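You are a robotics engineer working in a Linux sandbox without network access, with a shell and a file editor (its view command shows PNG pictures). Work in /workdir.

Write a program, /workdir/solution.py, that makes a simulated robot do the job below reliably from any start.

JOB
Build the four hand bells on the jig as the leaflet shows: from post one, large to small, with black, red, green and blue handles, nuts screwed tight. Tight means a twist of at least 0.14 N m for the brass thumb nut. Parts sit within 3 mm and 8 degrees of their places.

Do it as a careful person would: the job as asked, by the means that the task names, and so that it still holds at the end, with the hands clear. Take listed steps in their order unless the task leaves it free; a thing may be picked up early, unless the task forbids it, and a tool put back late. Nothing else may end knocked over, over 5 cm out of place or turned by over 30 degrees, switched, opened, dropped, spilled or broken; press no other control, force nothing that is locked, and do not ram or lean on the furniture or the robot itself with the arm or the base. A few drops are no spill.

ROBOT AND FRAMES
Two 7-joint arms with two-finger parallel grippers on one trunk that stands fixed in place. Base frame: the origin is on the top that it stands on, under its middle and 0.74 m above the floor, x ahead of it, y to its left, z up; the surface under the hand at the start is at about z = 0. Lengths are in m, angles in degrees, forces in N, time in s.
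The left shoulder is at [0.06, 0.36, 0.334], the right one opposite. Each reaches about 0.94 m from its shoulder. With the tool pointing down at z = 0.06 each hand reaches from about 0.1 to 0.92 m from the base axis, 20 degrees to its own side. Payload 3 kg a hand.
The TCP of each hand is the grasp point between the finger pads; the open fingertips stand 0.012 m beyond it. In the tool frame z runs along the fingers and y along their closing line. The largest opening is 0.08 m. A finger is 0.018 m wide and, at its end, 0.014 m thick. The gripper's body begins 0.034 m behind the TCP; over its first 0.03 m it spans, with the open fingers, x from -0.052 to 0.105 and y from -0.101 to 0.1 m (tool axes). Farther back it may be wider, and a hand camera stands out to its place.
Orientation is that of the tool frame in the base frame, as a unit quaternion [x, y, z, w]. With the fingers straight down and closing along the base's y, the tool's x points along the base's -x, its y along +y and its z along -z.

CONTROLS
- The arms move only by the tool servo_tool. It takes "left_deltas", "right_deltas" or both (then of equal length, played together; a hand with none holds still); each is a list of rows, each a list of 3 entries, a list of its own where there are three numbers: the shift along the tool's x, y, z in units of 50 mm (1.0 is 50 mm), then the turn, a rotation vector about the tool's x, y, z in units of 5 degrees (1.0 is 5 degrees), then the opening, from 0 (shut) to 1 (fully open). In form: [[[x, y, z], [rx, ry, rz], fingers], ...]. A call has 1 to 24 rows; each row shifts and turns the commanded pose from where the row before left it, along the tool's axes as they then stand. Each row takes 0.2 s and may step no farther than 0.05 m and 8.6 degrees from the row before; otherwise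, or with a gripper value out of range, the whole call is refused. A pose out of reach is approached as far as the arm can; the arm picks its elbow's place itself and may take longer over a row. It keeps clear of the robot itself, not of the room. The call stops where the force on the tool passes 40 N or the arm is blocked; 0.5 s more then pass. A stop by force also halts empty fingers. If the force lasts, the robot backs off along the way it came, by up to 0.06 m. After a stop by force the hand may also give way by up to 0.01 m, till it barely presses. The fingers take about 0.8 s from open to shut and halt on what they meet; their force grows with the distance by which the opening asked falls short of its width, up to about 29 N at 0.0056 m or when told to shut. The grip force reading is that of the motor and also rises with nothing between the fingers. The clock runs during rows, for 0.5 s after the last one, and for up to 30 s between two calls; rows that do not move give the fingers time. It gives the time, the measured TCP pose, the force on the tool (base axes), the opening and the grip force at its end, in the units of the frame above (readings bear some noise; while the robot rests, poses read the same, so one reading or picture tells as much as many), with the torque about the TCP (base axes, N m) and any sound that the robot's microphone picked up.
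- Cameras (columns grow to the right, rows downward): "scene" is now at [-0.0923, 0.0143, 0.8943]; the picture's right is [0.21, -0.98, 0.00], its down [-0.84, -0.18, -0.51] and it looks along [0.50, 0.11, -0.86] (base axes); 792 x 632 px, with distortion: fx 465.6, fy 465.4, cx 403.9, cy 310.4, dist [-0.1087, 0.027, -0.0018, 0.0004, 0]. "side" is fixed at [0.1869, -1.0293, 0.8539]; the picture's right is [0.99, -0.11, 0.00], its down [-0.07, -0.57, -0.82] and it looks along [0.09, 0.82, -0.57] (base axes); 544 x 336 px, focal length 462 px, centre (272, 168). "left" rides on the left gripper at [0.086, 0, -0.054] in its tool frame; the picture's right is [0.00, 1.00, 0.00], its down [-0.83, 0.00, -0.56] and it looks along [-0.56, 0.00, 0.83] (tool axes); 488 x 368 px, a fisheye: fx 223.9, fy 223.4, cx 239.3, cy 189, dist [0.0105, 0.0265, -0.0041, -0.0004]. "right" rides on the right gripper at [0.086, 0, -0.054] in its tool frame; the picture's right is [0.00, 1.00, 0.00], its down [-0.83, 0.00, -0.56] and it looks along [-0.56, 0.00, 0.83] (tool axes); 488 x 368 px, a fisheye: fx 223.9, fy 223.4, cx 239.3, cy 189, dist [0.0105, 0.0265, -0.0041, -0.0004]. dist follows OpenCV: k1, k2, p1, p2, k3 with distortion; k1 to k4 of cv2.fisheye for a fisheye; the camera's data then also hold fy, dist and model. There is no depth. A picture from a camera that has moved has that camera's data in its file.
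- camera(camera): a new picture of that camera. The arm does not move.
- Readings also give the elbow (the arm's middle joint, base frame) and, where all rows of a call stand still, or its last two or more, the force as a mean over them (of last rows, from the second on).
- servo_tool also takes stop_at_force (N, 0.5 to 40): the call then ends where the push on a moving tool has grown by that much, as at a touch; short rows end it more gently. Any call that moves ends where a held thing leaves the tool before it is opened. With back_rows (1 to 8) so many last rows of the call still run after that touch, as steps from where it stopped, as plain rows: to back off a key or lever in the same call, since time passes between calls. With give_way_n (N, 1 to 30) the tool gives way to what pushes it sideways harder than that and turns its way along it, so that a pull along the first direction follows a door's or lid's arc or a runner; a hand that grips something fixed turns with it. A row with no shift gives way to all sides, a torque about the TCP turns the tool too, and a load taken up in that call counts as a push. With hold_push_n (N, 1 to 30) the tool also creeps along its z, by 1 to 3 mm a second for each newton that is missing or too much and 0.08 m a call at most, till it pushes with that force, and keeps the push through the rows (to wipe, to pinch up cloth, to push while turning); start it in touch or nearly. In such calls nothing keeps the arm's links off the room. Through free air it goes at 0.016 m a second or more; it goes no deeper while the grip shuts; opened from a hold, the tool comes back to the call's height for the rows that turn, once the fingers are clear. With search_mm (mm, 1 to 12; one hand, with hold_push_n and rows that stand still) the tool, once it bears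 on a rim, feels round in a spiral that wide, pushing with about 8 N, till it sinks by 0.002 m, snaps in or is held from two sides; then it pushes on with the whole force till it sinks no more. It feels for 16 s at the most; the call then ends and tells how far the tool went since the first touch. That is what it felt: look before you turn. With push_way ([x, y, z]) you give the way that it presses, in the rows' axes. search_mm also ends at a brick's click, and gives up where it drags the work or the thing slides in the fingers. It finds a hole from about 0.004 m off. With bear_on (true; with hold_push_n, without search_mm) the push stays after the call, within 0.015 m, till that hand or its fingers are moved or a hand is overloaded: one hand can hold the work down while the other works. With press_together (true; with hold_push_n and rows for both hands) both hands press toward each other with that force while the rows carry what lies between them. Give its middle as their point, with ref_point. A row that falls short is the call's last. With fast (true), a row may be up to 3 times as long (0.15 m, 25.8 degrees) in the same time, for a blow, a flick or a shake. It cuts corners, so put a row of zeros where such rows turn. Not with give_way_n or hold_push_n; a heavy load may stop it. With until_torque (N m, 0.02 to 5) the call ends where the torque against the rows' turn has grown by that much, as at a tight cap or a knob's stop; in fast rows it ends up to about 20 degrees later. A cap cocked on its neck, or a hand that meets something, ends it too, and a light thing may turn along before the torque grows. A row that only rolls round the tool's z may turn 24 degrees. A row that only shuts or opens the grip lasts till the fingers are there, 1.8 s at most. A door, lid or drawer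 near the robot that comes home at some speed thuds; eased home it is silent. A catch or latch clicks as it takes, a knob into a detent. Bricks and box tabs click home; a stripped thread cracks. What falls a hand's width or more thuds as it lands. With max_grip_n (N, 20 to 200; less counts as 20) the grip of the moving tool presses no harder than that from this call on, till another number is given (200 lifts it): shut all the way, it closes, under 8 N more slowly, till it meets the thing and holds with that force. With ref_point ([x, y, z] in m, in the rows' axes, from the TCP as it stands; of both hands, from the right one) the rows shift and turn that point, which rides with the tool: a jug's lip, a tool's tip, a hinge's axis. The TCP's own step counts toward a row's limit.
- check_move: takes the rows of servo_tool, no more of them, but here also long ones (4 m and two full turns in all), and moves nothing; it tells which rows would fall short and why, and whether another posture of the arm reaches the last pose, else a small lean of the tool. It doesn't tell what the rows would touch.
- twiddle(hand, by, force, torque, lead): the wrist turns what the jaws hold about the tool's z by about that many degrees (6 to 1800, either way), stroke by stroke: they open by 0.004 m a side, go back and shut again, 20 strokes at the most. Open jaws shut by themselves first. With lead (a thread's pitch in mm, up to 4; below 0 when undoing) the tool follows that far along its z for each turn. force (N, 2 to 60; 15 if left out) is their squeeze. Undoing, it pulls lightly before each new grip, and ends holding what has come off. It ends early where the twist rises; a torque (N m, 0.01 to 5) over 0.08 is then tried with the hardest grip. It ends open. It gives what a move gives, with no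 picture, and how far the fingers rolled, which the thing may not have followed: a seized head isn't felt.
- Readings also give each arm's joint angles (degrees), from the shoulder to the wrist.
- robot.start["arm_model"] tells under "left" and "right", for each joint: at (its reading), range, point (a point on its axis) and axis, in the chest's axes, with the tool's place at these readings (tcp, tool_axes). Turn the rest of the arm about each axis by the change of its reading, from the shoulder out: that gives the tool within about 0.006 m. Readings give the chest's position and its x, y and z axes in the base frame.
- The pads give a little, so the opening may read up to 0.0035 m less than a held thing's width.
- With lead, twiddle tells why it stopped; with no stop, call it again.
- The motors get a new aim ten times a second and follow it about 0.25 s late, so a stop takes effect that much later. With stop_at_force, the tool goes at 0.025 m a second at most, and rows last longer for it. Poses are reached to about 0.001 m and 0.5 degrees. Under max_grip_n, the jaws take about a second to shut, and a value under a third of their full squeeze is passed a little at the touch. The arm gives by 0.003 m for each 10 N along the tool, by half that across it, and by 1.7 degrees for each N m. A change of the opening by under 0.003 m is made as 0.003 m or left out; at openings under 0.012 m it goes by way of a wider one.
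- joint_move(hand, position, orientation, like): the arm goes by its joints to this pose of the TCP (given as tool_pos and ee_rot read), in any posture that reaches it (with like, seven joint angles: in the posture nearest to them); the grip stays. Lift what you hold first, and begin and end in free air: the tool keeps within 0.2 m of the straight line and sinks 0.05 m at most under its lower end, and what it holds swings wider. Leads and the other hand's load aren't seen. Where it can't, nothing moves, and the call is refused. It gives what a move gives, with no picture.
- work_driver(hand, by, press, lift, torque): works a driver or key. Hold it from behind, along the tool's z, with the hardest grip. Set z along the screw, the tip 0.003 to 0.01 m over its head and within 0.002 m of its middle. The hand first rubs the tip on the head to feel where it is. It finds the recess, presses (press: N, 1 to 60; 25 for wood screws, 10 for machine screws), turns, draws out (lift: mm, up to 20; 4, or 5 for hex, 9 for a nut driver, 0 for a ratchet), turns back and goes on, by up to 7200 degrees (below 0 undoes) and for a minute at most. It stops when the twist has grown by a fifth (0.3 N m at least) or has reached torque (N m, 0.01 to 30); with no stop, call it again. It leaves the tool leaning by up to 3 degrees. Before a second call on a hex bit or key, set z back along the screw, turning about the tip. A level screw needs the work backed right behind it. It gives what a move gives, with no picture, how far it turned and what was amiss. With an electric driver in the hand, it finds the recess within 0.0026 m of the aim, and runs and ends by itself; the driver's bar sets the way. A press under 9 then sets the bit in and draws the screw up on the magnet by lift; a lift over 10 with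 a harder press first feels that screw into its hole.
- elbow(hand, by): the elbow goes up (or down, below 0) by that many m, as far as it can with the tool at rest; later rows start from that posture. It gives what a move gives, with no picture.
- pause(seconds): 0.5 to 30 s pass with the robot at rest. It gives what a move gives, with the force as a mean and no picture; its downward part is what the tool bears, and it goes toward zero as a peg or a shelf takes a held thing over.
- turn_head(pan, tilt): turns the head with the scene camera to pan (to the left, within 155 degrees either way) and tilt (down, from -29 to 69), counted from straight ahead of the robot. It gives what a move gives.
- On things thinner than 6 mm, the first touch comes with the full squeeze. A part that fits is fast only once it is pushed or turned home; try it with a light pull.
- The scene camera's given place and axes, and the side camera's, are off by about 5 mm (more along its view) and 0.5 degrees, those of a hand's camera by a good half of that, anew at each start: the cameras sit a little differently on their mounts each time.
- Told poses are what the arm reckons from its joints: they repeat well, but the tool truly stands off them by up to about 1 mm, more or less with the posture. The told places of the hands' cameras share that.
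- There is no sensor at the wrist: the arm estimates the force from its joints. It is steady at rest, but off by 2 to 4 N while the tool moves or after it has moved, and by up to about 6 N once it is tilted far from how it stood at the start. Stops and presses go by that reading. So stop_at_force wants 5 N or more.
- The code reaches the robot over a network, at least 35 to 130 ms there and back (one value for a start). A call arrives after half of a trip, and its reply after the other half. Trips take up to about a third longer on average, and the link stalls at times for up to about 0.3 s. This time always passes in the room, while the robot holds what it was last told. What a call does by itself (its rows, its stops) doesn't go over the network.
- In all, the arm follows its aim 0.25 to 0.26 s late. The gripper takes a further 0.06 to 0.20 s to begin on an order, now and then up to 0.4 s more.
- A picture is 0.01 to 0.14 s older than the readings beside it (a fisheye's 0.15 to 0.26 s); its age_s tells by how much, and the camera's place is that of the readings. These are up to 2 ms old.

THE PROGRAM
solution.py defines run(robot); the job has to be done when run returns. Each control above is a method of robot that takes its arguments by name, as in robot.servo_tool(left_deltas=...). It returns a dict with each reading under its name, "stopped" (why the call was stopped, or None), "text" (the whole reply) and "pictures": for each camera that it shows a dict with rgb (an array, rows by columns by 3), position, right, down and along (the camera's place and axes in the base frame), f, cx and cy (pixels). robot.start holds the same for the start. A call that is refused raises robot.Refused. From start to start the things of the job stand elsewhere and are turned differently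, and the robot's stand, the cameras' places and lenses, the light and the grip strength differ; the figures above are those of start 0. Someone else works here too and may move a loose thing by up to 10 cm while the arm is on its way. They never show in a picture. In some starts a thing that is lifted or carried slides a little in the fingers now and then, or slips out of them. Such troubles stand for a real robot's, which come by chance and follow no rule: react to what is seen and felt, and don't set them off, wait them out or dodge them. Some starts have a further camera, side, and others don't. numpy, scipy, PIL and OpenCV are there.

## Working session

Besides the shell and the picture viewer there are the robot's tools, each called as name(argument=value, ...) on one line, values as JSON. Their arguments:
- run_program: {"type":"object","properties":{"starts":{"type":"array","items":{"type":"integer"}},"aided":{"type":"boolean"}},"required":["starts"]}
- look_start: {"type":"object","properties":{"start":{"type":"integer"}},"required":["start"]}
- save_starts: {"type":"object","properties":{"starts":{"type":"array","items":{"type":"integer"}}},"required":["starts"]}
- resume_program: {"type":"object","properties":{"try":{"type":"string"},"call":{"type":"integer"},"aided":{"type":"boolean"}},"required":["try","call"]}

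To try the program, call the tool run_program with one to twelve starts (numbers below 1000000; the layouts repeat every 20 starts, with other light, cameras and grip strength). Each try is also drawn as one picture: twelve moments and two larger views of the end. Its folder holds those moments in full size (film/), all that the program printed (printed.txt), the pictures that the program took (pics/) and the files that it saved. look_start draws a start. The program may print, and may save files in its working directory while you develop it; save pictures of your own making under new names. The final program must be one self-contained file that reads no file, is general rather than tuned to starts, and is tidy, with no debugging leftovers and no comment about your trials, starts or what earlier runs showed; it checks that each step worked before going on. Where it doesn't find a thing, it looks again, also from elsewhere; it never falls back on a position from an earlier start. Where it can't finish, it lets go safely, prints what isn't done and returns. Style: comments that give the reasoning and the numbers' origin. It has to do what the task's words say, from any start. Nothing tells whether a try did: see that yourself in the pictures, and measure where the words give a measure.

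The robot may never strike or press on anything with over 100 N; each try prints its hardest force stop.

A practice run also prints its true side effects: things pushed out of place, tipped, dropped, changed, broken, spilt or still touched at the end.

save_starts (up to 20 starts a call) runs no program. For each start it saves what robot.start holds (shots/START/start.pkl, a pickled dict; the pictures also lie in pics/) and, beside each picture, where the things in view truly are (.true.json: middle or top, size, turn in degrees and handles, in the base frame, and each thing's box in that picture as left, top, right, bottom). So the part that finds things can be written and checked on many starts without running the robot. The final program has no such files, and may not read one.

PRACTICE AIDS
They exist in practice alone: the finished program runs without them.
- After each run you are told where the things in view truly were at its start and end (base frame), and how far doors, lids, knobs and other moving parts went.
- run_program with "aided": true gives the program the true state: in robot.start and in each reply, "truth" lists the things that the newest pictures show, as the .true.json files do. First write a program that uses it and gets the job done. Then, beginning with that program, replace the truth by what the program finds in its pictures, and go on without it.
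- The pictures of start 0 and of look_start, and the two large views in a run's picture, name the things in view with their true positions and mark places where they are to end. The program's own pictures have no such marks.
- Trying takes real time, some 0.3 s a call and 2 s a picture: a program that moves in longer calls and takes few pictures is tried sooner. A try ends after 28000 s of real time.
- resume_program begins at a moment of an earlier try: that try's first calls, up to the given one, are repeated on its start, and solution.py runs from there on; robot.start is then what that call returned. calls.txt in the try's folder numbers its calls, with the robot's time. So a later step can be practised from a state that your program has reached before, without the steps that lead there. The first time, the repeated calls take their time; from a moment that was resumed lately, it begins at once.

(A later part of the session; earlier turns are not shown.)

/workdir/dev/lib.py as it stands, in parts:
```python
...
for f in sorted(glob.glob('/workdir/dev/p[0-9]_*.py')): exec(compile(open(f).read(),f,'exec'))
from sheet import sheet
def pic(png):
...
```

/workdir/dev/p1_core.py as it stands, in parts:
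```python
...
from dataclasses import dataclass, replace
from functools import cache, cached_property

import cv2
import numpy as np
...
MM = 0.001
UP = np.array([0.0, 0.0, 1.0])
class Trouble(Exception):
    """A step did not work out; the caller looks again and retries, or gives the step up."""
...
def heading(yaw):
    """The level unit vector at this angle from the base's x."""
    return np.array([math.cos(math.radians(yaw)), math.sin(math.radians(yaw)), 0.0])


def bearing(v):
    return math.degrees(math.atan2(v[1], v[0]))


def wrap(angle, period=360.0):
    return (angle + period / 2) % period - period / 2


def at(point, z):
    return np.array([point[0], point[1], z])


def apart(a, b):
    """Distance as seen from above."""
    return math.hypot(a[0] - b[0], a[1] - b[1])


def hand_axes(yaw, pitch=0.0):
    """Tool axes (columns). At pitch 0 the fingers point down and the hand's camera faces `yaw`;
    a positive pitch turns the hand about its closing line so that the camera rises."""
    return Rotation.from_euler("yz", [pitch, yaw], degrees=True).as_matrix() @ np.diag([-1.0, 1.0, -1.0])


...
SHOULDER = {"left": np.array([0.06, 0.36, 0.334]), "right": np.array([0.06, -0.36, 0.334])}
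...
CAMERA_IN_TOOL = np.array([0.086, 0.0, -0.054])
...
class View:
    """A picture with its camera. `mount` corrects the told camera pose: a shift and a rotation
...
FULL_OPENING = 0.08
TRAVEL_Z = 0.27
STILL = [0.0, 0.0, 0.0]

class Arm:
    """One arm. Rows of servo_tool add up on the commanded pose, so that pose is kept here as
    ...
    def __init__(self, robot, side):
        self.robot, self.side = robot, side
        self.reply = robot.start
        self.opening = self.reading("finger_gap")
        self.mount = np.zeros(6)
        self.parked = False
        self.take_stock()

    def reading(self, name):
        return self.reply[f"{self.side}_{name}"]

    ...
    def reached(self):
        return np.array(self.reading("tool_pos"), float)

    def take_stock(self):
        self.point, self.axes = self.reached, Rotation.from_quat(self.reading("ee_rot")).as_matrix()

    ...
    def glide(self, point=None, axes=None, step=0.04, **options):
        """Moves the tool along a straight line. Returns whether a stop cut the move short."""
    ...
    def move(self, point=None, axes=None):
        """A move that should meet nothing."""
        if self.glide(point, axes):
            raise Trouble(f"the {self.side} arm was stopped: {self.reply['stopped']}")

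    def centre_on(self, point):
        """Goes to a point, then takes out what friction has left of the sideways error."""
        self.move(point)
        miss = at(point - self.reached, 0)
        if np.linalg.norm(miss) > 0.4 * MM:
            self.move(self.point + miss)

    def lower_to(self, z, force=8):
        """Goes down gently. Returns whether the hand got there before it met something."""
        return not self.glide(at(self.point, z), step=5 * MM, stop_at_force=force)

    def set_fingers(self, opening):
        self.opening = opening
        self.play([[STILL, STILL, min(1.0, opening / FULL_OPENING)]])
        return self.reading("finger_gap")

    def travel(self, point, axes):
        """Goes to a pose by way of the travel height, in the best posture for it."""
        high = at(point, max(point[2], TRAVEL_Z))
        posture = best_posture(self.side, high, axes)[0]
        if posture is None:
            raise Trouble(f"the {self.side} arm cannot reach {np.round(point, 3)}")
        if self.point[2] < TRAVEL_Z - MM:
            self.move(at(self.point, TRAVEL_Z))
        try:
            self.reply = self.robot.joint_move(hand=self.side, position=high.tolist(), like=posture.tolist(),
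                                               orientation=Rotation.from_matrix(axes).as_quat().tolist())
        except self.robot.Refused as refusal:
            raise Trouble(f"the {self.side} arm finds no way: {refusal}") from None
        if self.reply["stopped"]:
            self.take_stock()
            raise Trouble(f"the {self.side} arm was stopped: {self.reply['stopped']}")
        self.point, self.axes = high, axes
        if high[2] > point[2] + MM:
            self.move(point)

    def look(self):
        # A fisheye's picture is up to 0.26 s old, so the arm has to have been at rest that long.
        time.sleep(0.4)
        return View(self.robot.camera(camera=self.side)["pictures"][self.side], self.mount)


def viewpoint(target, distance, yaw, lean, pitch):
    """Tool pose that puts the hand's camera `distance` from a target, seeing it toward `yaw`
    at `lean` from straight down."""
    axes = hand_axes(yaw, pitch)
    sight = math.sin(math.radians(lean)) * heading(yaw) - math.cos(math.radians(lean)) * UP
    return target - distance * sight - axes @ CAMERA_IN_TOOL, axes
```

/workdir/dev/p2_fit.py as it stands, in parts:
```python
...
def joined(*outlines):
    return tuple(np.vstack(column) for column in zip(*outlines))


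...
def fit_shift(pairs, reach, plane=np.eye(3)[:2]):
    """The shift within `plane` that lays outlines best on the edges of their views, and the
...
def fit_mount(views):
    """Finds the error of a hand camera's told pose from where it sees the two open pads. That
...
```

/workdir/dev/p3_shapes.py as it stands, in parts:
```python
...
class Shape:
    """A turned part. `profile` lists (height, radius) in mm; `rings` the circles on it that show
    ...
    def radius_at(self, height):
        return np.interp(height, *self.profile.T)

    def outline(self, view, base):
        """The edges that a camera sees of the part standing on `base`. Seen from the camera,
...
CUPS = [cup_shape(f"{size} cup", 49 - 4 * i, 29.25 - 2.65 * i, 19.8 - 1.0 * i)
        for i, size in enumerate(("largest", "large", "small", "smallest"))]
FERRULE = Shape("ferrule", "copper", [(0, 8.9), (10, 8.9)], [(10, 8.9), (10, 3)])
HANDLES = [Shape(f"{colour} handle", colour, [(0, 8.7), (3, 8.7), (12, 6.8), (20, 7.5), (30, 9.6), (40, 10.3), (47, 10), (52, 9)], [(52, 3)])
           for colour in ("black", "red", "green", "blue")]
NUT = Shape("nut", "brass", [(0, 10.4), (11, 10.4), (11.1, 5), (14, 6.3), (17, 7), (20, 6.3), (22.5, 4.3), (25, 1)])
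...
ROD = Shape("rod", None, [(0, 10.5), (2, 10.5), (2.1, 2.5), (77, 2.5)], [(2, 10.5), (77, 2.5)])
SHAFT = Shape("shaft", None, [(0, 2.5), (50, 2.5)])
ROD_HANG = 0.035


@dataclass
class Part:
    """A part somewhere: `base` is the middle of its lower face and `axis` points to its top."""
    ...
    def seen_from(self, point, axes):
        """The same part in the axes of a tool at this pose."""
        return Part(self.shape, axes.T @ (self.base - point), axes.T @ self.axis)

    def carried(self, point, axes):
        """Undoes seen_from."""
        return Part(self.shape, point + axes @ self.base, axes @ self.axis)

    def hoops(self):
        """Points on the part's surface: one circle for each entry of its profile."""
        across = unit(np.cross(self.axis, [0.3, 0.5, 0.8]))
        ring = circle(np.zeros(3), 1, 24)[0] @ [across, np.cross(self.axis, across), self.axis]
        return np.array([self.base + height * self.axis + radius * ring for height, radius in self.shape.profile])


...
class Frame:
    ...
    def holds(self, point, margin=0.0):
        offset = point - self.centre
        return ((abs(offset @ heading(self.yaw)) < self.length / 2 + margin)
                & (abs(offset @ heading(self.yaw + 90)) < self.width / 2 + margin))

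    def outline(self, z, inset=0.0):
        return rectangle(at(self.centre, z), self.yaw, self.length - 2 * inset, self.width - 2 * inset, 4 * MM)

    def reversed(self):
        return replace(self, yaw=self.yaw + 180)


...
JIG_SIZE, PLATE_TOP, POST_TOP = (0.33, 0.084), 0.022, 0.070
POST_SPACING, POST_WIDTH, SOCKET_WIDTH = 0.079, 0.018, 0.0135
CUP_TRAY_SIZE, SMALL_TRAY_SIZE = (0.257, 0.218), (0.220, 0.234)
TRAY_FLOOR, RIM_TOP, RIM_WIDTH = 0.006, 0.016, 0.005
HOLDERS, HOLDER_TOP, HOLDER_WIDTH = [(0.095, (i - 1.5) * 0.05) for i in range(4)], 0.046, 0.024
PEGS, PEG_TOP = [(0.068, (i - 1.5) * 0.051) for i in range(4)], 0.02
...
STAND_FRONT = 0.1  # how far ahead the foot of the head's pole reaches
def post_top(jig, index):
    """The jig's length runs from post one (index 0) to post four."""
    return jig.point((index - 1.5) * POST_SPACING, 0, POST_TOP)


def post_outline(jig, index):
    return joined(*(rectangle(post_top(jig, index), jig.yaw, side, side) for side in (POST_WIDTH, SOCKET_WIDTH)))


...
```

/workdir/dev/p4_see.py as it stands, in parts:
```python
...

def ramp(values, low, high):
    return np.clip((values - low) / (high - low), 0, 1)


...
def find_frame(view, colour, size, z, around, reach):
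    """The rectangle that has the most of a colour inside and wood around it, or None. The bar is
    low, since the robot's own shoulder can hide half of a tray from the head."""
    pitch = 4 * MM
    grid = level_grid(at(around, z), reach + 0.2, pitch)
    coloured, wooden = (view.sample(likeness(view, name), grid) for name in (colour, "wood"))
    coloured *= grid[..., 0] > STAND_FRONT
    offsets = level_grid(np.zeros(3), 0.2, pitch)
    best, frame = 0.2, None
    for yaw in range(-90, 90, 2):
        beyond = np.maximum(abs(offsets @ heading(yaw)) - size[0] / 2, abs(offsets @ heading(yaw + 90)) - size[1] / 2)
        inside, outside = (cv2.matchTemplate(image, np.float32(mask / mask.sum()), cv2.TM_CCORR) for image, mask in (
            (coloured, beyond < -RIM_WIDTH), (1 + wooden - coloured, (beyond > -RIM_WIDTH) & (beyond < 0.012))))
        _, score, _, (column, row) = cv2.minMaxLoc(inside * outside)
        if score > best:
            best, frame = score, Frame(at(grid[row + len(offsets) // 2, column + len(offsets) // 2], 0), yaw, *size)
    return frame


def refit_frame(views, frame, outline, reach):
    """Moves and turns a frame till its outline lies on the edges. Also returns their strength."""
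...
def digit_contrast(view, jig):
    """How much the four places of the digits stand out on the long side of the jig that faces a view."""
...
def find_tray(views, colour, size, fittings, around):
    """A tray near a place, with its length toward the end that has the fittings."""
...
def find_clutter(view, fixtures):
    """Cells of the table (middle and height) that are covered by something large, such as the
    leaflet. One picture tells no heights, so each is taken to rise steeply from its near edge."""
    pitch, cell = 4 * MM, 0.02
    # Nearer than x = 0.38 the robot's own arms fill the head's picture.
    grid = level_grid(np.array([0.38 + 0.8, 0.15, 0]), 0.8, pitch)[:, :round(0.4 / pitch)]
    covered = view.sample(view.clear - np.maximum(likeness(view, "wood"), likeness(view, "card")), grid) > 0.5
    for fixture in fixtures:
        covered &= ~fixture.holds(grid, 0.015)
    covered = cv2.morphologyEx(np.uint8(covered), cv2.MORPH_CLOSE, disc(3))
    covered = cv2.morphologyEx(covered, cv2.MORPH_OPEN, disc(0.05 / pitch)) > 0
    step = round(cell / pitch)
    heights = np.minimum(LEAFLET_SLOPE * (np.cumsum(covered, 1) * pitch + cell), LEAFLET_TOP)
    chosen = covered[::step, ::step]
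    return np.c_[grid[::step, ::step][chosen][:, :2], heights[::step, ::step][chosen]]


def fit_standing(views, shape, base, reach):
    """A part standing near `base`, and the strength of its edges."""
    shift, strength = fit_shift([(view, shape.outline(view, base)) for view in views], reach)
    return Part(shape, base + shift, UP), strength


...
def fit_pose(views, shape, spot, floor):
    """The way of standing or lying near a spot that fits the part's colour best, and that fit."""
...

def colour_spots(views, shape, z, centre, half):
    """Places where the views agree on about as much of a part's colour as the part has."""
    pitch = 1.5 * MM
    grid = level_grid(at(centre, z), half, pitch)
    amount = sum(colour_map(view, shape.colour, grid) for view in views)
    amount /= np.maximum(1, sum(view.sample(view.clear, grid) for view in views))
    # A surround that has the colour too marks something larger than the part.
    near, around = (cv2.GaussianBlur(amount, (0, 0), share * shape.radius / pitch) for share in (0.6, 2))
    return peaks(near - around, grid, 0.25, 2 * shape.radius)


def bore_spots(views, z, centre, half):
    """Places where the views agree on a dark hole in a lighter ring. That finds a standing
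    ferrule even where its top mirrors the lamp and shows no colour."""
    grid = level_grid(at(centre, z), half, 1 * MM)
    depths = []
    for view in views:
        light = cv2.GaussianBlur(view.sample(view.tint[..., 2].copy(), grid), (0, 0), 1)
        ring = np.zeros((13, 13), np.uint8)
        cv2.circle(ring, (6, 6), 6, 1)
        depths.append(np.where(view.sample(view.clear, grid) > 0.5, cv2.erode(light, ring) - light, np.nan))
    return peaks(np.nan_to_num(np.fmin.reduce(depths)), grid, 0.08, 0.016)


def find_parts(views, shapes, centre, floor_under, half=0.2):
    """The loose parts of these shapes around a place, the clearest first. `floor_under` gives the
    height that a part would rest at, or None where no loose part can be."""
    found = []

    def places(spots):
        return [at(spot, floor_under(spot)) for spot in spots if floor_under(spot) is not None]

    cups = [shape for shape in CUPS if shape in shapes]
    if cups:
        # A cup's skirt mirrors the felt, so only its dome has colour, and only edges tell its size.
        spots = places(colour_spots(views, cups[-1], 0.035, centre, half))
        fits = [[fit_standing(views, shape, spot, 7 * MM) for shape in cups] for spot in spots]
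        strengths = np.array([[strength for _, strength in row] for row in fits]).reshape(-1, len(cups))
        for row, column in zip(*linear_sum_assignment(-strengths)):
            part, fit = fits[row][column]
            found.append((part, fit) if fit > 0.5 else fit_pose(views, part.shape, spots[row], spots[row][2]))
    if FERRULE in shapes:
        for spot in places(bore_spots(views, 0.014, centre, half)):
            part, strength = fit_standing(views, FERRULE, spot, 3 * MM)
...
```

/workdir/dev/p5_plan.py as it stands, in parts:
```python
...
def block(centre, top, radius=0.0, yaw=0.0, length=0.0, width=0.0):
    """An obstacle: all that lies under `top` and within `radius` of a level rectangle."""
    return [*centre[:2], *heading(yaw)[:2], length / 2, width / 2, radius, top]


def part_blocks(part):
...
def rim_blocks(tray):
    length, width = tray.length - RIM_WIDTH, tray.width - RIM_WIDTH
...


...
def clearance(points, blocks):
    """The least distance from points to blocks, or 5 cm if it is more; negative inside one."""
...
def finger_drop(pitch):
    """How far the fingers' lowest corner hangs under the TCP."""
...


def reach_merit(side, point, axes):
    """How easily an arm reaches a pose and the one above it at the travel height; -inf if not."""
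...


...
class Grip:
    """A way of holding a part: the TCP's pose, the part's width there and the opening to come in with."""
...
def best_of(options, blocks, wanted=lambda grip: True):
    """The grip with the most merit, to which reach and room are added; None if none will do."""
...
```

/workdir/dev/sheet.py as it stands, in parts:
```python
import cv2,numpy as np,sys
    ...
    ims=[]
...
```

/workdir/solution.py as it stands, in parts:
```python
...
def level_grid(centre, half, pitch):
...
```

```bash
cd /workdir/dev; cat > p6_bench.py <<'E'
# ------------------------------------------------------------------ what is known of the table

TRAYS = {"felt": (CUP_TRAY_SIZE, HOLDERS), "card": (SMALL_TRAY_SIZE, PEGS)}
SMALL_PARTS = [FERRULE, *HANDLES, NUT]


class Bench:
    """The two arms and all that the cameras have shown so far."""

    def __init__(self, robot):
        self.robot = robot
        self.arms = {side: Arm(robot, side) for side in SHOULDER}
        self.jig, self.trays, self.clutter = None, {}, np.zeros((0, 3))
        self.loose = {colour: [] for colour in TRAYS}  # the parts last seen in and around each tray
        self.bells = [[] for _ in range(4)]  # the parts on each post

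    def blocks(self, spare=()):
        """Everything that the hand has to miss, but for the parts in `spare`."""
        jig, cup_tray, small_tray = self.jig, self.trays["felt"], self.trays["card"]
        blocks = [*ROBOT_BLOCKS, *rim_blocks(cup_tray), *rim_blocks(small_tray),
                  block(jig.centre, PLATE_TOP, 0, jig.yaw, jig.length, jig.width)]
        blocks += [block(post_top(jig, index), POST_TOP, 0, jig.yaw, POST_WIDTH, POST_WIDTH) for index in range(4)]
        blocks += [block(cup_tray.point(*place, 0), HOLDER_TOP, 0, cup_tray.yaw, HOLDER_WIDTH, HOLDER_WIDTH) for place in HOLDERS]
        blocks += [block(small_tray.point(*place, 0), PEG_TOP, 2.5 * MM) for place in PEGS]
        blocks += [block(cell, cell[2], CLUTTER_CELL / 2) for cell in self.clutter]
        for parts in (*self.loose.values(), *self.bells):
            blocks += [piece for part in parts if all(part is not other for other in spare) for piece in part_blocks(part)]
        return np.array(blocks)

    def floor_under(self, point):
        """The height that a loose part rests at; None on the jig, the clutter and the robot."""
        on_clutter = (np.linalg.norm(self.clutter[:, :2] - point[:2], axis=1) < 0.7 * CLUTTER_CELL).any()
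        if on_clutter or self.jig.holds(point, 5 * MM) or clearance(at(point, 0)[None], np.array(ROBOT_BLOCKS)) < 0:
            return None
        return TRAY_FLOOR if any(tray.holds(point) for tray in self.trays.values()) else 0.0

    def park(self, arm):
        """Swings an arm out to its own side, clear of the other arm and of the head's view."""
        if not arm.parked:
            yaw = 55 if arm.side == "left" else -55
            arm.move(at(arm.point, max(arm.point[2], PARK_Z)))
            arm.travel(at(SHOULDER[arm.side] + 0.45 * heading(yaw), PARK_Z), hand_axes(yaw))
            arm.parked = True

    def take(self, side):
        """One arm works at a time, while the other is parked."""
        for arm in self.arms.values():
            if arm.side != side:
                self.park(arm)
        self.arms[side].parked = False
        return self.arms[side]

    def view_of(self, target, distance, yaw, lean, sides=tuple(SHOULDER)):
        """A picture by whichever open hand gets its camera to the given place most easily."""
        options = []
        for side, turn, pitch in product(sides, range(-60, 61, 15), range(0, 46, 9)):
            point, _ = viewpoint(target, distance, yaw + turn, lean, pitch)
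            # The optical axis leans 34 degrees at pitch 0; the lower part of the picture shows the hand.
            off_centre = abs(lean + pitch - 25)
            options.append(Grip(side, point, yaw + turn, pitch, FULL_OPENING, FULL_OPENING,
                                -abs(turn) - 2 * off_centre + (20 if not self.arms[side].parked else 0)))
        pose = best_of(options, self.blocks())
        if pose is None:
            raise Trouble(f"no hand gets a view of {np.round(target, 2)}")
        arm = self.take(pose.side)
        arm.opening = FULL_OPENING
        arm.go(pose.point, pose.axes)
        return arm.look()

    def overview(self, centre, distance=0.28):
        """Two pictures from above, from places apart, so that heights show and highlights move."""
        side = min(SHOULDER, key=lambda side: apart(centre, SHOULDER[side]))
        radial = bearing(centre - SHOULDER[side])
        return [self.view_of(at(centre + way * 0.04 * heading(radial + 90), 0), distance, radial + way * 25, 0, [side])
                for way in (-1, 1)]

    def look_from_head(self):
        """Finds the jig, the trays and the clutter roughly, to about a centimetre."""
        for arm in self.arms.values():
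            self.park(arm)
        for pan, tilt in ((10, 66), (25, 60), (-10, 60)):
            self.robot.turn_head(pan=pan, tilt=tilt)
            time.sleep(0.3)
            view = View(self.robot.camera(camera="scene")["pictures"]["scene"])
            middle = np.array([0.35, 0.1, 0])
            jig = find_frame(view, "jig", JIG_SIZE, PLATE_TOP, middle, 0.6)
            trays = {colour: find_frame(view, colour, size, TRAY_FLOOR, middle, 0.6) for colour, (size, _) in TRAYS.items()}
            if jig and all(trays.values()):
                self.jig, self.trays, self.clutter = jig, trays, find_clutter(view, [jig, *trays.values()])
                return
        raise Trouble("the jig and its two trays are not in sight")

    def calibrate(self, colour):
        """Looks a tray over with the nearer hand, and finds how that hand's camera is mounted."""
        side = min(SHOULDER, key=lambda side: apart(self.trays[colour].centre, SHOULDER[side]))
        arm, views = self.arms[side], []
        for distance in (0.34, 0.28, 0.31):
            views += self.overview(self.trays[colour].centre, distance)
            arm.mount, sharpness = fit_mount(views)
            if len(views) > 2 and sharpness > 0.6:
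                self.stock(colour, [View(view.picture, arm.mount) for view in views[-2:]])
                return
        raise Trouble(f"the {side} camera does not show its own fingers clearly")

    def read_jig(self):
        """Looks at both long sides of the jig. The digits are on one, and run from left to right."""
        for distance in (0.19, 0.22):
            yaws = self.jig.yaw + 90, self.jig.yaw - 90
            views = [self.view_of(at(self.jig.centre - self.jig.width / 2 * heading(yaw), 0.012), distance, yaw, 30) for yaw in yaws]
            self.jig, strength = refit_frame(views, self.jig, jig_outline, 0.018)
            contrasts = [digit_contrast(view, self.jig) for view in views]
            if strength > 0.35 and abs(contrasts[0] - contrasts[1]) > 0.12:
                if contrasts[1] > contrasts[0]:
                    self.jig = self.jig.reversed()
                return
        raise Trouble("the digits on the jig cannot be made out")

    def stock(self, colour, views, centre=None):
        """Notes the parts that views show around a place, by default their tray."""
        if centre is None:
            size, fittings = TRAYS[colour]
            self.trays[colour] = find_tray(views, colour, size, fittings, self.trays[colour].centre) or self.trays[colour]
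        tray = self.trays[colour]
        placed = [part.shape for bell in self.bells for part in bell]
        shapes = [shape for shape in (CUPS if colour == "felt" else SMALL_PARTS)
                  if placed.count(shape) < (4 if shape in (FERRULE, NUT) else 1)]
        seen = find_parts(views, shapes, tray.centre if centre is None else centre, self.floor_under)
        if colour == "felt" and centre is None:
            seen += find_rods(views, tray)
        elsewhere = [] if centre is None else [part for part in self.loose[colour] if apart(part.base, centre) > SEARCH_HALF]
        self.loose[colour] = seen + elsewhere

    def sightings(self, shape):
        """Yields the loose parts of a shape: first those by their tray, then any others on the table."""
        colour = "card" if shape in SMALL_PARTS else "felt"
        home = self.trays[colour].centre
        (_, low), (_, high) = (tray.centre[:2] for tray in sorted(self.trays.values(), key=lambda tray: tray.centre[1]))
        places = [np.array([x, y, 0]) for x in (0.24, 0.46) for y in np.linspace(low - 0.1, high + 0.1, 5)]
        for place in [None] + sorted(places, key=lambda place: apart(place, home)):
            try:
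                self.stock(colour, self.overview(home if place is None else place), place)
            except Trouble:
                continue
            yield from [part for part in self.loose[colour]
                        if part.shape is shape and (place is None or apart(part.base, place) < SEARCH_HALF)]
E
cat > p7_job.py <<'E'
# ------------------------------------------------------------------------------------- the job

# The leaflet's steps in order, each for posts one to four.
LEAFLET = [[ROD] * 4, CUPS, [FERRULE] * 4, HANDLES, [NUT] * 4]
ROD_TIP = POST_TOP + ROD.height
SHANK_LENGTH = 0.013
CUP_TOP = 0.075  # every cup hangs by its crown on the rod's collar
NUT_START = 5.5 * MM  # how far a nut slips onto the rod before its thread takes
PALM_ROOM = 0.027  # how far a rod may come up between the fingers; the palm is 0.034 behind the TCP
FLOOR_GAP = 1.5 * MM
THREAD_PITCH_MM = 0.8
NUT_TORQUE = 0.2  # N m; well over the 0.14 asked for, and under what makes the pads slip
# Offsets (forward, sideways) in mm to try when a part does not go on. Forward comes first, since
# a picture tells distance less well than direction. A bore finds the rod from about 1.3 mm off.
PECKS = [(0, 0), (1.4, 0), (-1.4, 0), (0.6, 1.3), (-0.6, -1.3), (-0.6, 1.3), (0.6, -1.3),
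         (2.9, 0), (-2.9, 0), (2.1, 1.4), (-2.1, -1.4), (-2.1, 1.4), (2.1, -1.4)]


def grip_height(shape):
    """Where a part is taken, from its base: where it is widest and straight-sided."""
    if shape in CUPS:
        return shape.height - 0.014
    return {ROD: 0.059, FERRULE: 0.005, NUT: 0.0055}.get(shape, 0.040)


def home_height(shape):
    """Where a part's base comes to rest on the bell; for the nut, before it is screwed down."""
    if shape in CUPS:
        return CUP_TOP - shape.height
    return {ROD: POST_TOP, FERRULE: CUP_TOP, NUT: ROD_TIP - NUT_START}.get(shape, CUP_TOP + FERRULE.height)


def entry_height(shape):
    """Where a part's base is when it meets the post's top or the rod's tip."""
    if shape in CUPS:
        return ROD_TIP - shape.height + 3 * MM
    return POST_TOP + SHANK_LENGTH if shape is ROD else ROD_TIP


def hover(grip, top):
    """Where the hand looks from at a thing's top: that then lies straight ahead of the fingers,
    and in the clear over them in the picture."""
    rise = max(0.055, 0.08 - top[2])
    return top + rise * (UP + math.tan(math.radians(grip.pitch)) * heading(grip.yaw))


class Builder(Bench):
    """The steps of the job."""

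    def __init__(self, robot):
        super().__init__(robot)
        self.failed_grips = []
        self.grip, self.held = None, None  # the last grip, and the part in it in tool axes

    # Picking up.

    def untried(self, grip):
        """The grip, with less merit if one like it has failed."""
        alike = sum(apart(grip.point, old.point) < 0.012 and abs(wrap(grip.yaw - old.yaw, 180)) < 25 for old in self.failed_grips)
        return replace(grip, merit=grip.merit - 60 * alike)

    def standing_grip(self, part, index):
        """The best grip on a standing part from which it can also be put on its post."""
        height, top = grip_height(part.shape), part.base + part.shape.height * UP
        width = 2 * part.shape.radius_at(height)
        options = []
        for side, yaw, pitch in product(SHOULDER, range(0, 360, 15), (0, 15, 30, 45, -15)):
            point = part.base + max(height, finger_drop(pitch) + FLOOR_GAP) * UP
            for spare, shift in ((12, 0), (6, 0), (8, 3), (8, -3)):
                merit = spare - 4 * abs(shift) - 0.4 * abs(pitch) - 20 * self.arms[side].parked
                options.append(self.untried(Grip(side, point + shift * MM * heading(yaw), yaw, pitch, width, width + spare * MM, merit)))
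        blocks = self.blocks([part])

        def workable(grip):
            above = hover(grip, top)
            sight = np.linspace(top, above + grip.axes @ CAMERA_IN_TOOL, 20)
            return (clearance(sight[1:], blocks) > 4 * MM and best_of([replace(grip, point=above)], blocks)
                    and self.placing(grip, part.seen_from(grip.point, grip.axes), index))

        return best_of(options, blocks, workable)

    def pick_standing(self, part, grip):
        arm = self.take(grip.side)
        arm.opening = grip.opening
        arm.go(hover(grip, part.base + part.shape.height * UP), grip.axes)
        seen, strength = fit_standing([arm.look()], part.shape, part.base, 6 * MM)
        log("hover", part, seen, strength, grip)
        if strength < 0.45:
            raise Trouble(f"the {part.shape.name} is not where it was seen")
        self.close_on(seen, replace(grip, point=grip.point + seen.base - part.base))
        self.forget(part)

    def close_on(self, part, grip):
        """Comes straight down round a part, takes it and lifts it."""
        arm = self.arms[grip.side]
        arm.set_fingers(grip.opening)
        arm.move(at(grip.point, arm.point[2]))
        arm.move(at(grip.point, part.hoops()[..., 2].max() + finger_drop(grip.pitch) + 5 * MM))
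        if not arm.lower_to(grip.point[2]):
            raise Trouble(f"a finger met something beside the {part.shape.name}")
        # The fingers centre the part between them; along the pads it stays where it stood.
        self.grip, self.held = grip, part.seen_from(arm.reached, grip.axes)
        self.held.base[1] -= (self.held.base + self.held.axis * grip_height(part.shape))[1]
        gap = arm.set_fingers(0)
        log("gap", part, gap, grip)
        if not -3.5 * MM < gap - grip.width < 1.5 * MM:
            self.let_go()
            raise Trouble(f"the fingers closed to {gap / MM:.1f} mm on the {part.shape.name}")
        arm.move(at(arm.point, TRAVEL_Z))
        self.check_hold()

    def check_hold(self):
        arm = self.arms[self.grip.side]
        if arm.reading("finger_gap") < max(self.grip.width - 5 * MM, 2 * MM):
            raise Trouble(f"the {self.held.shape.name} slipped out of the fingers")

    def let_go(self):
        self.arms[self.grip.side].set_fingers(self.grip.width + 0.012)
        self.held = None

    def forget(self, part):
        self.loose = {colour: [other for other in parts if other is not part] for colour, parts in self.loose.items()}

    # Putting on.

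    def axis_of(self, index):
        """The top of the post, or the tip of the rod in it, as last seen."""
        bell = self.bells[index]
        return at(bell[0].base, ROD_TIP) if bell else post_top(self.jig, index)

    def placing(self, grip, held, index):
        """The hand's best pose for letting a held part go on a post; None if there is none."""
        shape, lift = held.shape, -(grip.axes @ held.base)[2]
        base = at(self.axis_of(index), max(home_height(shape), ROD_TIP - PALM_ROOM - lift if self.bells[index] else 0))
        # The rod's square shank stands square to its tray, and has to be square to the jig.
        yaws = grip.yaw + self.jig.yaw - self.trays["felt"].yaw + np.arange(0, 360, 90) if shape is ROD else range(0, 360, 15)
        # Looking across the jig, the camera has the plain table behind the rod.
        options = [replace(grip, point=base - hand_axes(yaw, grip.pitch) @ held.base, yaw=yaw, opening=grip.width + 0.012,
                           merit=15 * abs(math.sin(math.radians(yaw - self.jig.yaw)))) for yaw in yaws]
        return best_of(options, self.blocks(self.bells[index]),
                       lambda pose: reach_merit(pose.side, self.aiming_point(pose, held, index), pose.axes) > -math.inf)

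    def aiming_point(self, pose, held, index):
        """The hand's place for a look at the post or rod: the held part is above and beyond it."""
        lowest = self.axis_of(index)[2] + 0.015 + (ROD_HANG if held.shape is ROD else 0)
        return at(self.axis_of(index), lowest) + (held.shape.radius + 0.012) * heading(pose.yaw) - pose.axes @ held.base

    def aim(self, view, index):
        """Where a view shows the post's top or the rod's tip."""
        bell, expected = self.bells[index], self.axis_of(index)
        if not bell:
            shift, strength = fit_shift([(view, post_outline(self.jig, index))], 6 * MM)
        else:
            tip = TIP.outline(view, expected - TIP.height * UP)
            rough, strength = fit_shift([(view, joined(tip, bell[-1].shape.outline(view, at(expected, bell[-1].base[2]))))], 6 * MM)
            shift = rough + fit_shift([(view, (tip[0] + rough, tip[1]))], 1.5 * MM)[0]
        log("aim", index, expected, shift, strength)
        if strength < 0.35:
            raise Trouble(f"post {index + 1} is not where it was seen")
        return expected + shift

    def put_on(self, index):
        """Feels the held part into the post or onto its rod, and lets go of it as low as the palm allows."""
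        arm, held = self.arms[self.grip.side], self.held
        pose = self.placing(self.grip, held, index)
        if pose is None:
            raise Trouble(f"the hand finds no room over post {index + 1}")
        arm.go(self.aiming_point(pose, held, index), pose.axes)
        self.check_hold()
        target = self.aim(arm.look(), index)
        entry = at(target, entry_height(held.shape)) - pose.axes @ held.base
        arm.move(at(entry, arm.point[2]))
        scale = 2.0 if held.shape in CUPS else 1.0
        for count, (forward, sideways) in enumerate(PECKS):
            spot = entry + scale * MM * (forward * heading(pose.yaw) + sideways * heading(pose.yaw + 90))
            arm.centre_on(spot + 4 * MM * UP)
            arm.lower_to(entry[2] - 7.5 * MM, step=2 * MM)
            self.check_hold()
            log("peck", count, (arm.reached - entry), arm.reply["stopped"])
            if arm.reached[2] < entry[2] - 4 * MM:
                break
            arm.move(at(arm.point, entry[2] + 4 * MM))
        else:
            raise Trouble(f"the {held.shape.name} does not go on post {index + 1}")
        if arm.reached[2] > pose.point[2] + 1 * MM:
            arm.lower_to(pose.point[2] - 0.5 * MM)
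        log("down", arm.reached - pose.point, arm.reply["stopped"])
        if held.shape is ROD and arm.reached[2] > pose.point[2] + 4 * MM:
            raise Trouble(f"the rod does not go home in post {index + 1}")
        self.let_go()
        self.confirm(Part(held.shape, at(target, home_height(held.shape)), UP), index, pose)

    def confirm(self, part, index, pose):
        """Looks whether a part that was let go is in its place, and notes it there."""
        arm = self.arms[pose.side]
        above = hover(pose, at(part.base, max(ROD_TIP, part.base[2] + part.shape.height)))
        arm.move(at(arm.point, above[2]))
        arm.move(above)
        seen, strength = fit_standing([arm.look()], part.shape, part.base, 3 * MM)
        log("confirm", part, seen, strength, pose)
        if strength < 0.35:
            raise Trouble(f"the {part.shape.name} is not on post {index + 1}")
        self.bells[index].append(seen)

    # Parts that lie on their side.

    def lying_grip(self, part):
        """The best grip on a lying part: if there is room, one from which it can be stood up."""
        shape, floor, along = part.shape, self.floor_under(part.middle), bearing(part.axis)
        low, high = pitch_range(shape)
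        options = []
        for side, turn, pitch, tips in product(SHOULDER, (0, 180, 90, -90), (45, 35, 25, 12, 0, -12, -22, -30), (floor, RIM_TOP)):
            across = turn in (0, 180)
            centre = part.base + part.axis * grip_height(shape) if across else part.middle
            width = 2 * shape.radius_at(grip_height(shape)) if across else shape.height
            # The hand draws back along its fingers till they clear the floor or the rim.
            back = max(0, tips + FLOOR_GAP + finger_drop(pitch) - centre[2]) / math.cos(math.radians(pitch))
            if width > 0.06 or back > FINGERTIP + 0.15 * shape.radius:
                continue
            tilt = max(0, 90 - (pitch - low if turn == 0 else high - pitch)) if across else 90
            merit = 200 - 2 * tilt if tilt <= safe_tilt(shape) and tips == floor else -4 * back / MM - abs(pitch)
            for spare, shift in ((12, 0), (7, 0)) if across else ((10, 0), (8, 3), (8, -3)):
                point = centre - back * hand_axes(along + turn, pitch)[:, 2] + shift * MM * heading(along + turn)
                options.append(self.untried(Grip(side, point, along + turn, pitch, width, width + spare * MM,
                                                 merit + spare - 20 * self.arms[side].parked)))
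        return best_of(options, self.blocks([part]))

    def stand_up(self, part):
        """Turns a lying part upright, or first lays it where there is room for that."""
        side = min(SHOULDER, key=lambda side: apart(part.base, SHOULDER[side]))
        view = self.view_of(part.middle, 0.17, bearing(part.base - SHOULDER[side]), 0, [side])
        seen, fit = fit_pose([view], part.shape, part.middle, self.floor_under(part.middle))
        log("lying", part, seen, fit)
        if fit < 0.45 or seen.upright:
            raise Trouble(f"the {part.shape.name} does not lie as it seemed to")
        part.base, part.axis = seen.base, seen.axis
        grip = self.lying_grip(part)
        if grip is None:
            raise Trouble(f"the hand finds no room at the lying {part.shape.name}")
        self.failed_grips.append(grip)
        self.take(grip.side).go(at(grip.point, grip.point[2] + 0.07), grip.axes)
        self.close_on(part, grip)
        self.failed_grips.pop()
        self.forget(part)
        self.set_down()

    def set_down(self):
        """Puts the held part on a free spot: upright if the hand can turn it so far, else lying with
        its top away from the arm, which is how it is stood up most easily."""
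        grip, held, blocks = self.grip, self.held, self.blocks()
        arm, tray = self.arms[grip.side], self.trays["card" if held.shape in SMALL_PARTS else "felt"]
        spots = [at(spot, self.floor_under(spot)) for spot in level_grid(tray.centre, 0.24, 0.02).reshape(-1, 3)
                 if self.floor_under(spot) is not None and self.on_table(spot)]

        def appeal(spot):
            room = clearance(spot[None], blocks) - held.shape.radius
            return min(room, 0.035) - 0.1 * apart(spot, tray.centre) - 0.3 * max(0, 0.4 - apart(spot, SHOULDER[grip.side]))

        options = []
        for spot, yaw, pitch in product(sorted(spots, key=appeal)[-12:], range(0, 360, 20), {grip.pitch, *range(-50, 66, 5)}):
            part = held.carried(np.zeros(3), hand_axes(yaw, pitch))
            tilt = math.degrees(math.acos(min(1, part.axis[2])))
            if tilt <= safe_tilt(held.shape):
                merit = 300 - 3 * tilt
            elif pitch == grip.pitch:
                merit = -abs(wrap(bearing(part.axis) - bearing(spot - SHOULDER[grip.side])))
            else:
                continue
            lift = max(-part.hoops()[..., 2].min(), finger_drop(pitch) + 0.5 * MM) + 0.5 * MM
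            options.append(replace(grip, point=spot + lift * UP - at(part.middle, 0), yaw=yaw, pitch=pitch,
                                   opening=grip.width + 0.012, merit=merit + 2000 * appeal(spot)))
        pose = best_of(options, blocks)
        log("set_down", pose, held.carried(pose.point, pose.axes) if pose else None)
        if pose is None:
            raise Trouble(f"there is no room to put the {held.shape.name} down")
        arm.go(pose.point + 0.03 * UP, pose.axes)
        self.check_hold()
        arm.lower_to(pose.point[2], step=3 * MM)
        self.let_go()
        arm.move(arm.point + 0.06 * UP)

    def on_table(self, point):
        """The table surely reaches from the robot's foot as far as its two trays do."""
        centres = np.array([tray.centre for tray in self.trays.values()])
        return (STAND_FRONT + 0.04 < point[0] < centres[:, 0].max() + 0.12
                and centres[:, 1].min() - 0.1 < point[1] < centres[:, 1].max() + 0.1)

    # Screwing.

    def tighten(self, index):
        """Takes the nut on a rod from straight above and screws it down on the handle."""
        nut = self.bells[index][-1]
        width = 2 * NUT.radius
        options = [Grip(side, nut.base + 0.011 * UP, yaw, 0, width, width + 0.012, -20 * self.arms[side].parked)
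                   for side, yaw in product(SHOULDER, range(0, 360, 15))]
        blocks = self.blocks(self.bells[index])
        # The hand needs room to roll for its strokes.
        grip = best_of(options, blocks, lambda grip: all(best_of([replace(grip, yaw=grip.yaw + turn)], blocks) for turn in (-80, -40, 40, 80)))
        if grip is None:
            raise Trouble(f"no hand can turn the nut on post {index + 1}")
        arm = self.take(grip.side)
        arm.opening = grip.opening
        arm.go(hover(grip, nut.base + NUT.height * UP), grip.axes)
        seen, strength = fit_standing([arm.look()], NUT, nut.base, 4 * MM)
        log("hover", nut, seen, strength, grip)
        arm.move(at(seen.base, arm.point[2]))
        if not arm.lower_to(grip.point[2]):
            raise Trouble(f"a finger met the nut on post {index + 1}")
        for _ in range(6):
            arm.reply = self.robot.twiddle(hand=arm.side, by=900, lead=THREAD_PITCH_MM, torque=NUT_TORQUE)
            log("twiddle", arm.reply["stopped"], arm.reply["text"])
            if arm.reply["stopped"]:
                break
        arm.take_stock()
        arm.set_fingers(grip.opening)
        arm.move(at(arm.point, TRAVEL_Z))

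    # The steps.

    def add(self, shape, index):
        """One try at getting a part on its post. Returns False if it only got a part stood up."""
        for part in self.sightings(shape):
            if not part.upright:
                self.stand_up(part)
                return False
            grip = self.standing_grip(part, index)
            if grip:
                self.failed_grips.append(grip)
                self.pick_standing(part, grip)
                self.put_on(index)
                self.failed_grips.pop()
                return True
        raise Trouble(f"no {shape.name} is within reach")

    def recover(self):
        """Frees the hands after a step went wrong."""
        for arm in self.arms.values():
            arm.move(at(arm.point, max(arm.point[2], TRAVEL_Z)))
        if self.held:
            try:
                self.check_hold()
            except Trouble:
                self.held = None
            else:
                self.set_down()

    def persist(self, shape, index):
        for _ in range(8):
            try:
                if self.add(shape, index):
                    return True
            except Trouble as trouble:
                print(f"{trouble}; trying again")
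                self.recover()
        return False


def pitch_range(shape):
    """How far the hand can pitch with a standing part's grip before its camera or its back meets the floor."""
    return (-45, 60) if grip_height(shape) > 0.03 else (-30, 45)


def safe_tilt(shape):
    """A part let go at this tilt falls back on its base: two thirds of the angle at which it would tip."""
    return 2 / 3 * math.degrees(math.atan2(shape.profile[0, 1], 0.45 * shape.height)) if shape not in HANDLES else 6


def run(robot):
    builder = Builder(robot)
    builder.look_from_head()
    for colour in TRAYS:
        builder.calibrate(colour)
    builder.read_jig()
    for step, shapes in enumerate(LEAFLET):
        for index, shape in enumerate(shapes):
            if len(builder.bells[index]) == step and builder.persist(shape, index) and shape is NUT:
                builder.tighten(index)
    for arm in builder.arms.values():
        builder.park(arm)
    print([len(bell) for bell in builder.bells])
E
python - <<'E'
s=open('p1_core.py').read()
s=s.replace("from functools import cache, cached_property\n","from functools import cache, cached_property\nfrom itertools import product\n")
s=s.replace("TRAVEL_Z = 0.27\n","TRAVEL_Z, PARK_Z = 0.27, 0.33\n")
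s=s.replace('''    def lower_to(self, z, force=8):
        """Goes down gently. Returns whether the hand got there before it met something."""
        return not self.glide(at(self.point, z), step=5 * MM, stop_at_force=force)
''','''    def lower_to(self, z, step=5 * MM):
        """Goes down gently. Returns whether the hand got there before it met something. The force
        reading is off by up to 4 N on the move, so a touch has to be twice that."""
        return not self.glide(at(self.point, z), step=step, stop_at_force=8)
''')
s=s.replace("    def travel(self, point, axes):","    def go(self, point, axes):")
s=s.replace('''        if high[2] > point[2] + MM:
            self.move(point)
''','''        self.move(point)
''')
open('p1_core.py','w').write(s)
s=open('p6_bench.py').read()
s=s.replace("arm.travel(","arm.go(")
open('p6_bench.py','w').write(s)
s=open('p3_shapes.py').read()
s=s.replace('''SHAFT = Shape("shaft", None, [(0, 2.5), (50, 2.5)])''','''SHAFT = Shape("shaft", None, [(0, 2.5), (50, 2.5)])
TIP = Shape("tip", None, [(0, 2.5), (9, 2.5)], [(9, 2.5)])''')
s=s.replace("@dataclass\nclass Part:","@dataclass(eq=False)\nclass Part:")
open('p3_shapes.py','w').write(s)
s=open('p4_see.py').read()
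s=s.replace("def ramp(","CLUTTER_CELL = 0.02\nSEARCH_HALF = 0.2  # parts are looked for this far around the middle of an overview\n\n\ndef ramp(",1)
s=s.replace("pitch, cell = 4 * MM, 0.02","pitch = 4 * MM").replace("round(cell / pitch)","round(CLUTTER_CELL / pitch)").replace("* pitch + cell)","* pitch + CLUTTER_CELL)")
s=s.replace("def find_parts(views, shapes, centre, floor_under, half=0.2):","def find_parts(views, shapes, centre, floor_under):")
s=s.replace("def colour_spots(views, shape, z, centre, half):","def colour_spots(views, shape, z, centre):").replace("def bore_spots(views, z, centre, half):","def bore_spots(views, z, centre):")
s=s.replace(", centre, half))",", centre))").replace("level_grid(at(centre, z), half,","level_grid(at(centre, z), SEARCH_HALF,")
s+='''

def find_rods(views, tray):
    """The rods that stand in the tray's holders."""
    rods = []
    for place in HOLDERS:
        rod, _ = fit_standing(views, ROD, tray.point(*place, HOLDER_TOP), 4 * MM)
        shaft = rod.base + (ROD.height - SHAFT.height) * UP
        strength = fit_standing(views, SHAFT, shaft, 1 * MM)[1]
        log("rod", strength)
        if strength > 0.35:
            rods.append(rod)
    return rods
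'''
open('p4_see.py','w').write(s)
E
cat > dbg.py <<'E'
# ---- development only
import json as _json
_LOG=[]
def _f(x):
    if isinstance(x,Part): return f"{x.shape.name}@{_f(x.base)}"+("" if x.axis[2]>0.999 else f"ax{bearing(x.axis):.0f}/{math.degrees(math.acos(x.axis[2])):.0f}")
    if isinstance(x,Grip): return f"<{x.side[0]} {_f(x.point)} y{x.yaw:.0f} p{x.pitch:.0f} o{(x.opening-x.width)*1e3:.0f} m{x.merit:.0f}>"
    if isinstance(x,np.ndarray): return "("+",".join(f"{v*1e3:.1f}" for v in x.ravel())+")"
    if isinstance(x,(float,np.floating)): return f"{x:.4f}"
    return str(x)
_N=[0,0]
def log(*a):
    with open('log.txt','a') as f: f.write(f"c{_N[0]} p{_N[1]} "+" ".join(_f(x) for x in a)+"\n")
class _Spy:
    def __init__(s,r): s.r=r;s.start=r.start;s.Refused=r.Refused
    def __getattr__(s,n):
        def f(**k):
            out=getattr(s.r,n)(**k);_N[0]+=1
            if n=='camera':_N[1]+=1
            if out.get('stopped'): log('STOP',n,out['stopped'])
            if 'sound' in out.get('text','').lower() or 'heard' in out.get('text','').lower(): log('SOUND',[l for l in out['text'].split('\n') if 'sound' in l.lower() or 'heard' in l.lower()])
            if n=='camera' and out.get('truth'):
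                with open('truth.jsonl','a') as g: g.write(_json.dumps([_N[1],out['truth']])+'\n')
            return out
        return f
_print=print
def print(*a): log('PRINT',*a);_print(*a)
_cal=Bench.calibrate
def _cal2(self,c):
    _cal(self,c);log('mounts',_json.dumps({s:a.mount.tolist() for s,a in self.arms.items()}))
Bench.calibrate=_cal2
_st=Bench.stock
def _st2(self,c,*a):
    _st(self,c,*a);log('stock',self.trays[c].centre,round(self.trays[c].yaw,1),*self.loose[c])
Bench.stock=_st2
_rj=Bench.read_jig
def _rj2(self):
    _rj(self);log('jig',self.jig.centre,self.jig.yaw)
Bench.read_jig=_rj2
_run=run
def run(robot):
    t=time.process_time()
    try:_run(_Spy(robot))
    finally: log('cpu',time.process_time()-t)
E
cat > mk.sh <<'E'
#!/bin/bash
# usage: mk.sh [extra files]  -> builds ../solution.py from p[0-9]_*.py and the extras
cd /workdir/dev
( for p in p[0-9]_*.py "$@"; do cat $p; echo; echo; done ) > ../solution.py
python -m py_compile ../solution.py
E
sed -i 's/^from sheet import sheet/from sheet import sheet\ndef log(*a): pass/' lib.py
./mk.sh dbg.py; wc -l ../solution.py
```

```text
1477 ../solution.py
```

run_program(starts=[0], aided=true)

```text
start 0: the program crashed; ended at 1998 s after 1564 calls; force stops 0; side effects: none; picture: runs/013_start0/film.png
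truly, at the start (base frame, m): hand bell jig middle [0.295, 0.19, 0.035], turned -90.0 degrees; clapper rod middle [0.43, 0.57, 0.078], turned -90.0 degrees; bell cup middle [0.35, 0.447, 0.031], turned 90.0 degrees; copper ferrule middle [0.301, -0.051, 0.011], turned -50.0 degrees; black bell handle middle [0.232, -0.25, 0.026], turned 118.0 degrees; clapper rod middle [0.43, 0.52, 0.078], turned -90.0 degrees; bell cup middle [0.28, 0.526, 0.029], turned 17.0 degrees; copper ferrule middle [0.355, -0.078, 0.011], turned -146.0 degrees; red bell handle middle [0.41, -0.063, 0.032], turned -92.0 degrees; clapper rod middle [0.43, 0.47, 0.078], turned -90.0 degrees; bell cup middle [0.35, 0.543, 0.027], turned 90.0 degrees; copper ferrule middle [0.305, -0.131, 0.011], turned -7.0 degrees; green bell handle middle [0.369, -0.211, 0.032], turned 7.0 degrees; clapper rod middle [0.43, 0.42, 0.078], turned -90.0 degrees; bell cup middle [0.235, 0.421, 0.025], turned 58.0 degrees; copper ferrule middle [0.204, -0.189, 0.005], turned -171.0 degrees
truly, at the end (base frame, m): hand bell jig middle [0.295, 0.19, 0.035], turned -90.0 degrees; clapper rod middle [0.477, 0.262, 0.016], turned -146.0 degrees; bell cup middle [0.295, 0.308, 0.051], turned 151.0 degrees; copper ferrule middle [0.301, -0.051, 0.011], turned -50.0 degrees; black bell handle middle [0.295, 0.307, 0.111], turned 59.0 degrees; clapper rod middle [0.295, 0.152, 0.102], turned -90.0 degrees; bell cup middle [0.295, 0.229, 0.053], turned -58.0 degrees; copper ferrule middle [0.296, 0.307, 0.08], turned 49.0 degrees; red bell handle middle [0.296, 0.23, 0.111], turned -45.0 degrees; clapper rod middle [0.295, 0.229, 0.102], turned 0.0 degrees; bell cup middle [0.35, 0.543, 0.027], turned 90.0 degrees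; copper ferrule middle [0.295, 0.23, 0.08], turned -39.0 degrees; green bell handle middle [0.369, -0.211, 0.032], turned 7.0 degrees; clapper rod middle [0.295, 0.308, 0.102], turned 0.0 degrees; bell cup middle [0.235, 0.421, 0.025], turned 58.0 degrees; copper ferrule middle [0.204, -0.189, 0.005], turned -171.0 degrees
the rod is not on post 3; trying again
the rod is not where it was seen; trying again
the rod is not where it was seen; trying again
post 3 is not where it was seen; trying again
no rod is within reach; trying again
no rod is within reach; trying again
no rod is within reach; trying again
no rod is within reach; trying again
no rod is within reach; trying again
no rod is within reach; trying again
no rod is within reach; trying again
no rod is within reach; trying again
no rod is within reach; trying again
no rod is within reach; trying again
no rod is within reach; trying again
no rod is within reach; trying again
the nut is not where it was seen; trying again
Traceback (most recent call last):
  File "solution.py", line 1474, in run
    try:_run(_Spy(robot))
        ~~~~^^^^^^^^^^^^^
  File "solution.py", line 1427, in run
    builder.tighten(index)
    ~~~~~~~~~~~~~~~^^^^^^^
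  File "solution.py", line 1353, in tighten
    arm.go(hover(grip, nut.base + NUT.height * UP), grip.axes)
    ~~~~~~^^^^^^^^^^^^^^^^^^^^^^^^^^^^^^^^^^^^^^^^^^^^^^^^^^^^
  File "solution.py", line 291, in go
    raise Trouble(f"the {self.side} arm finds no way: {refusal}") from None
<run_path>.Trouble: the right arm finds no way: it found no way there; nothing moved
```

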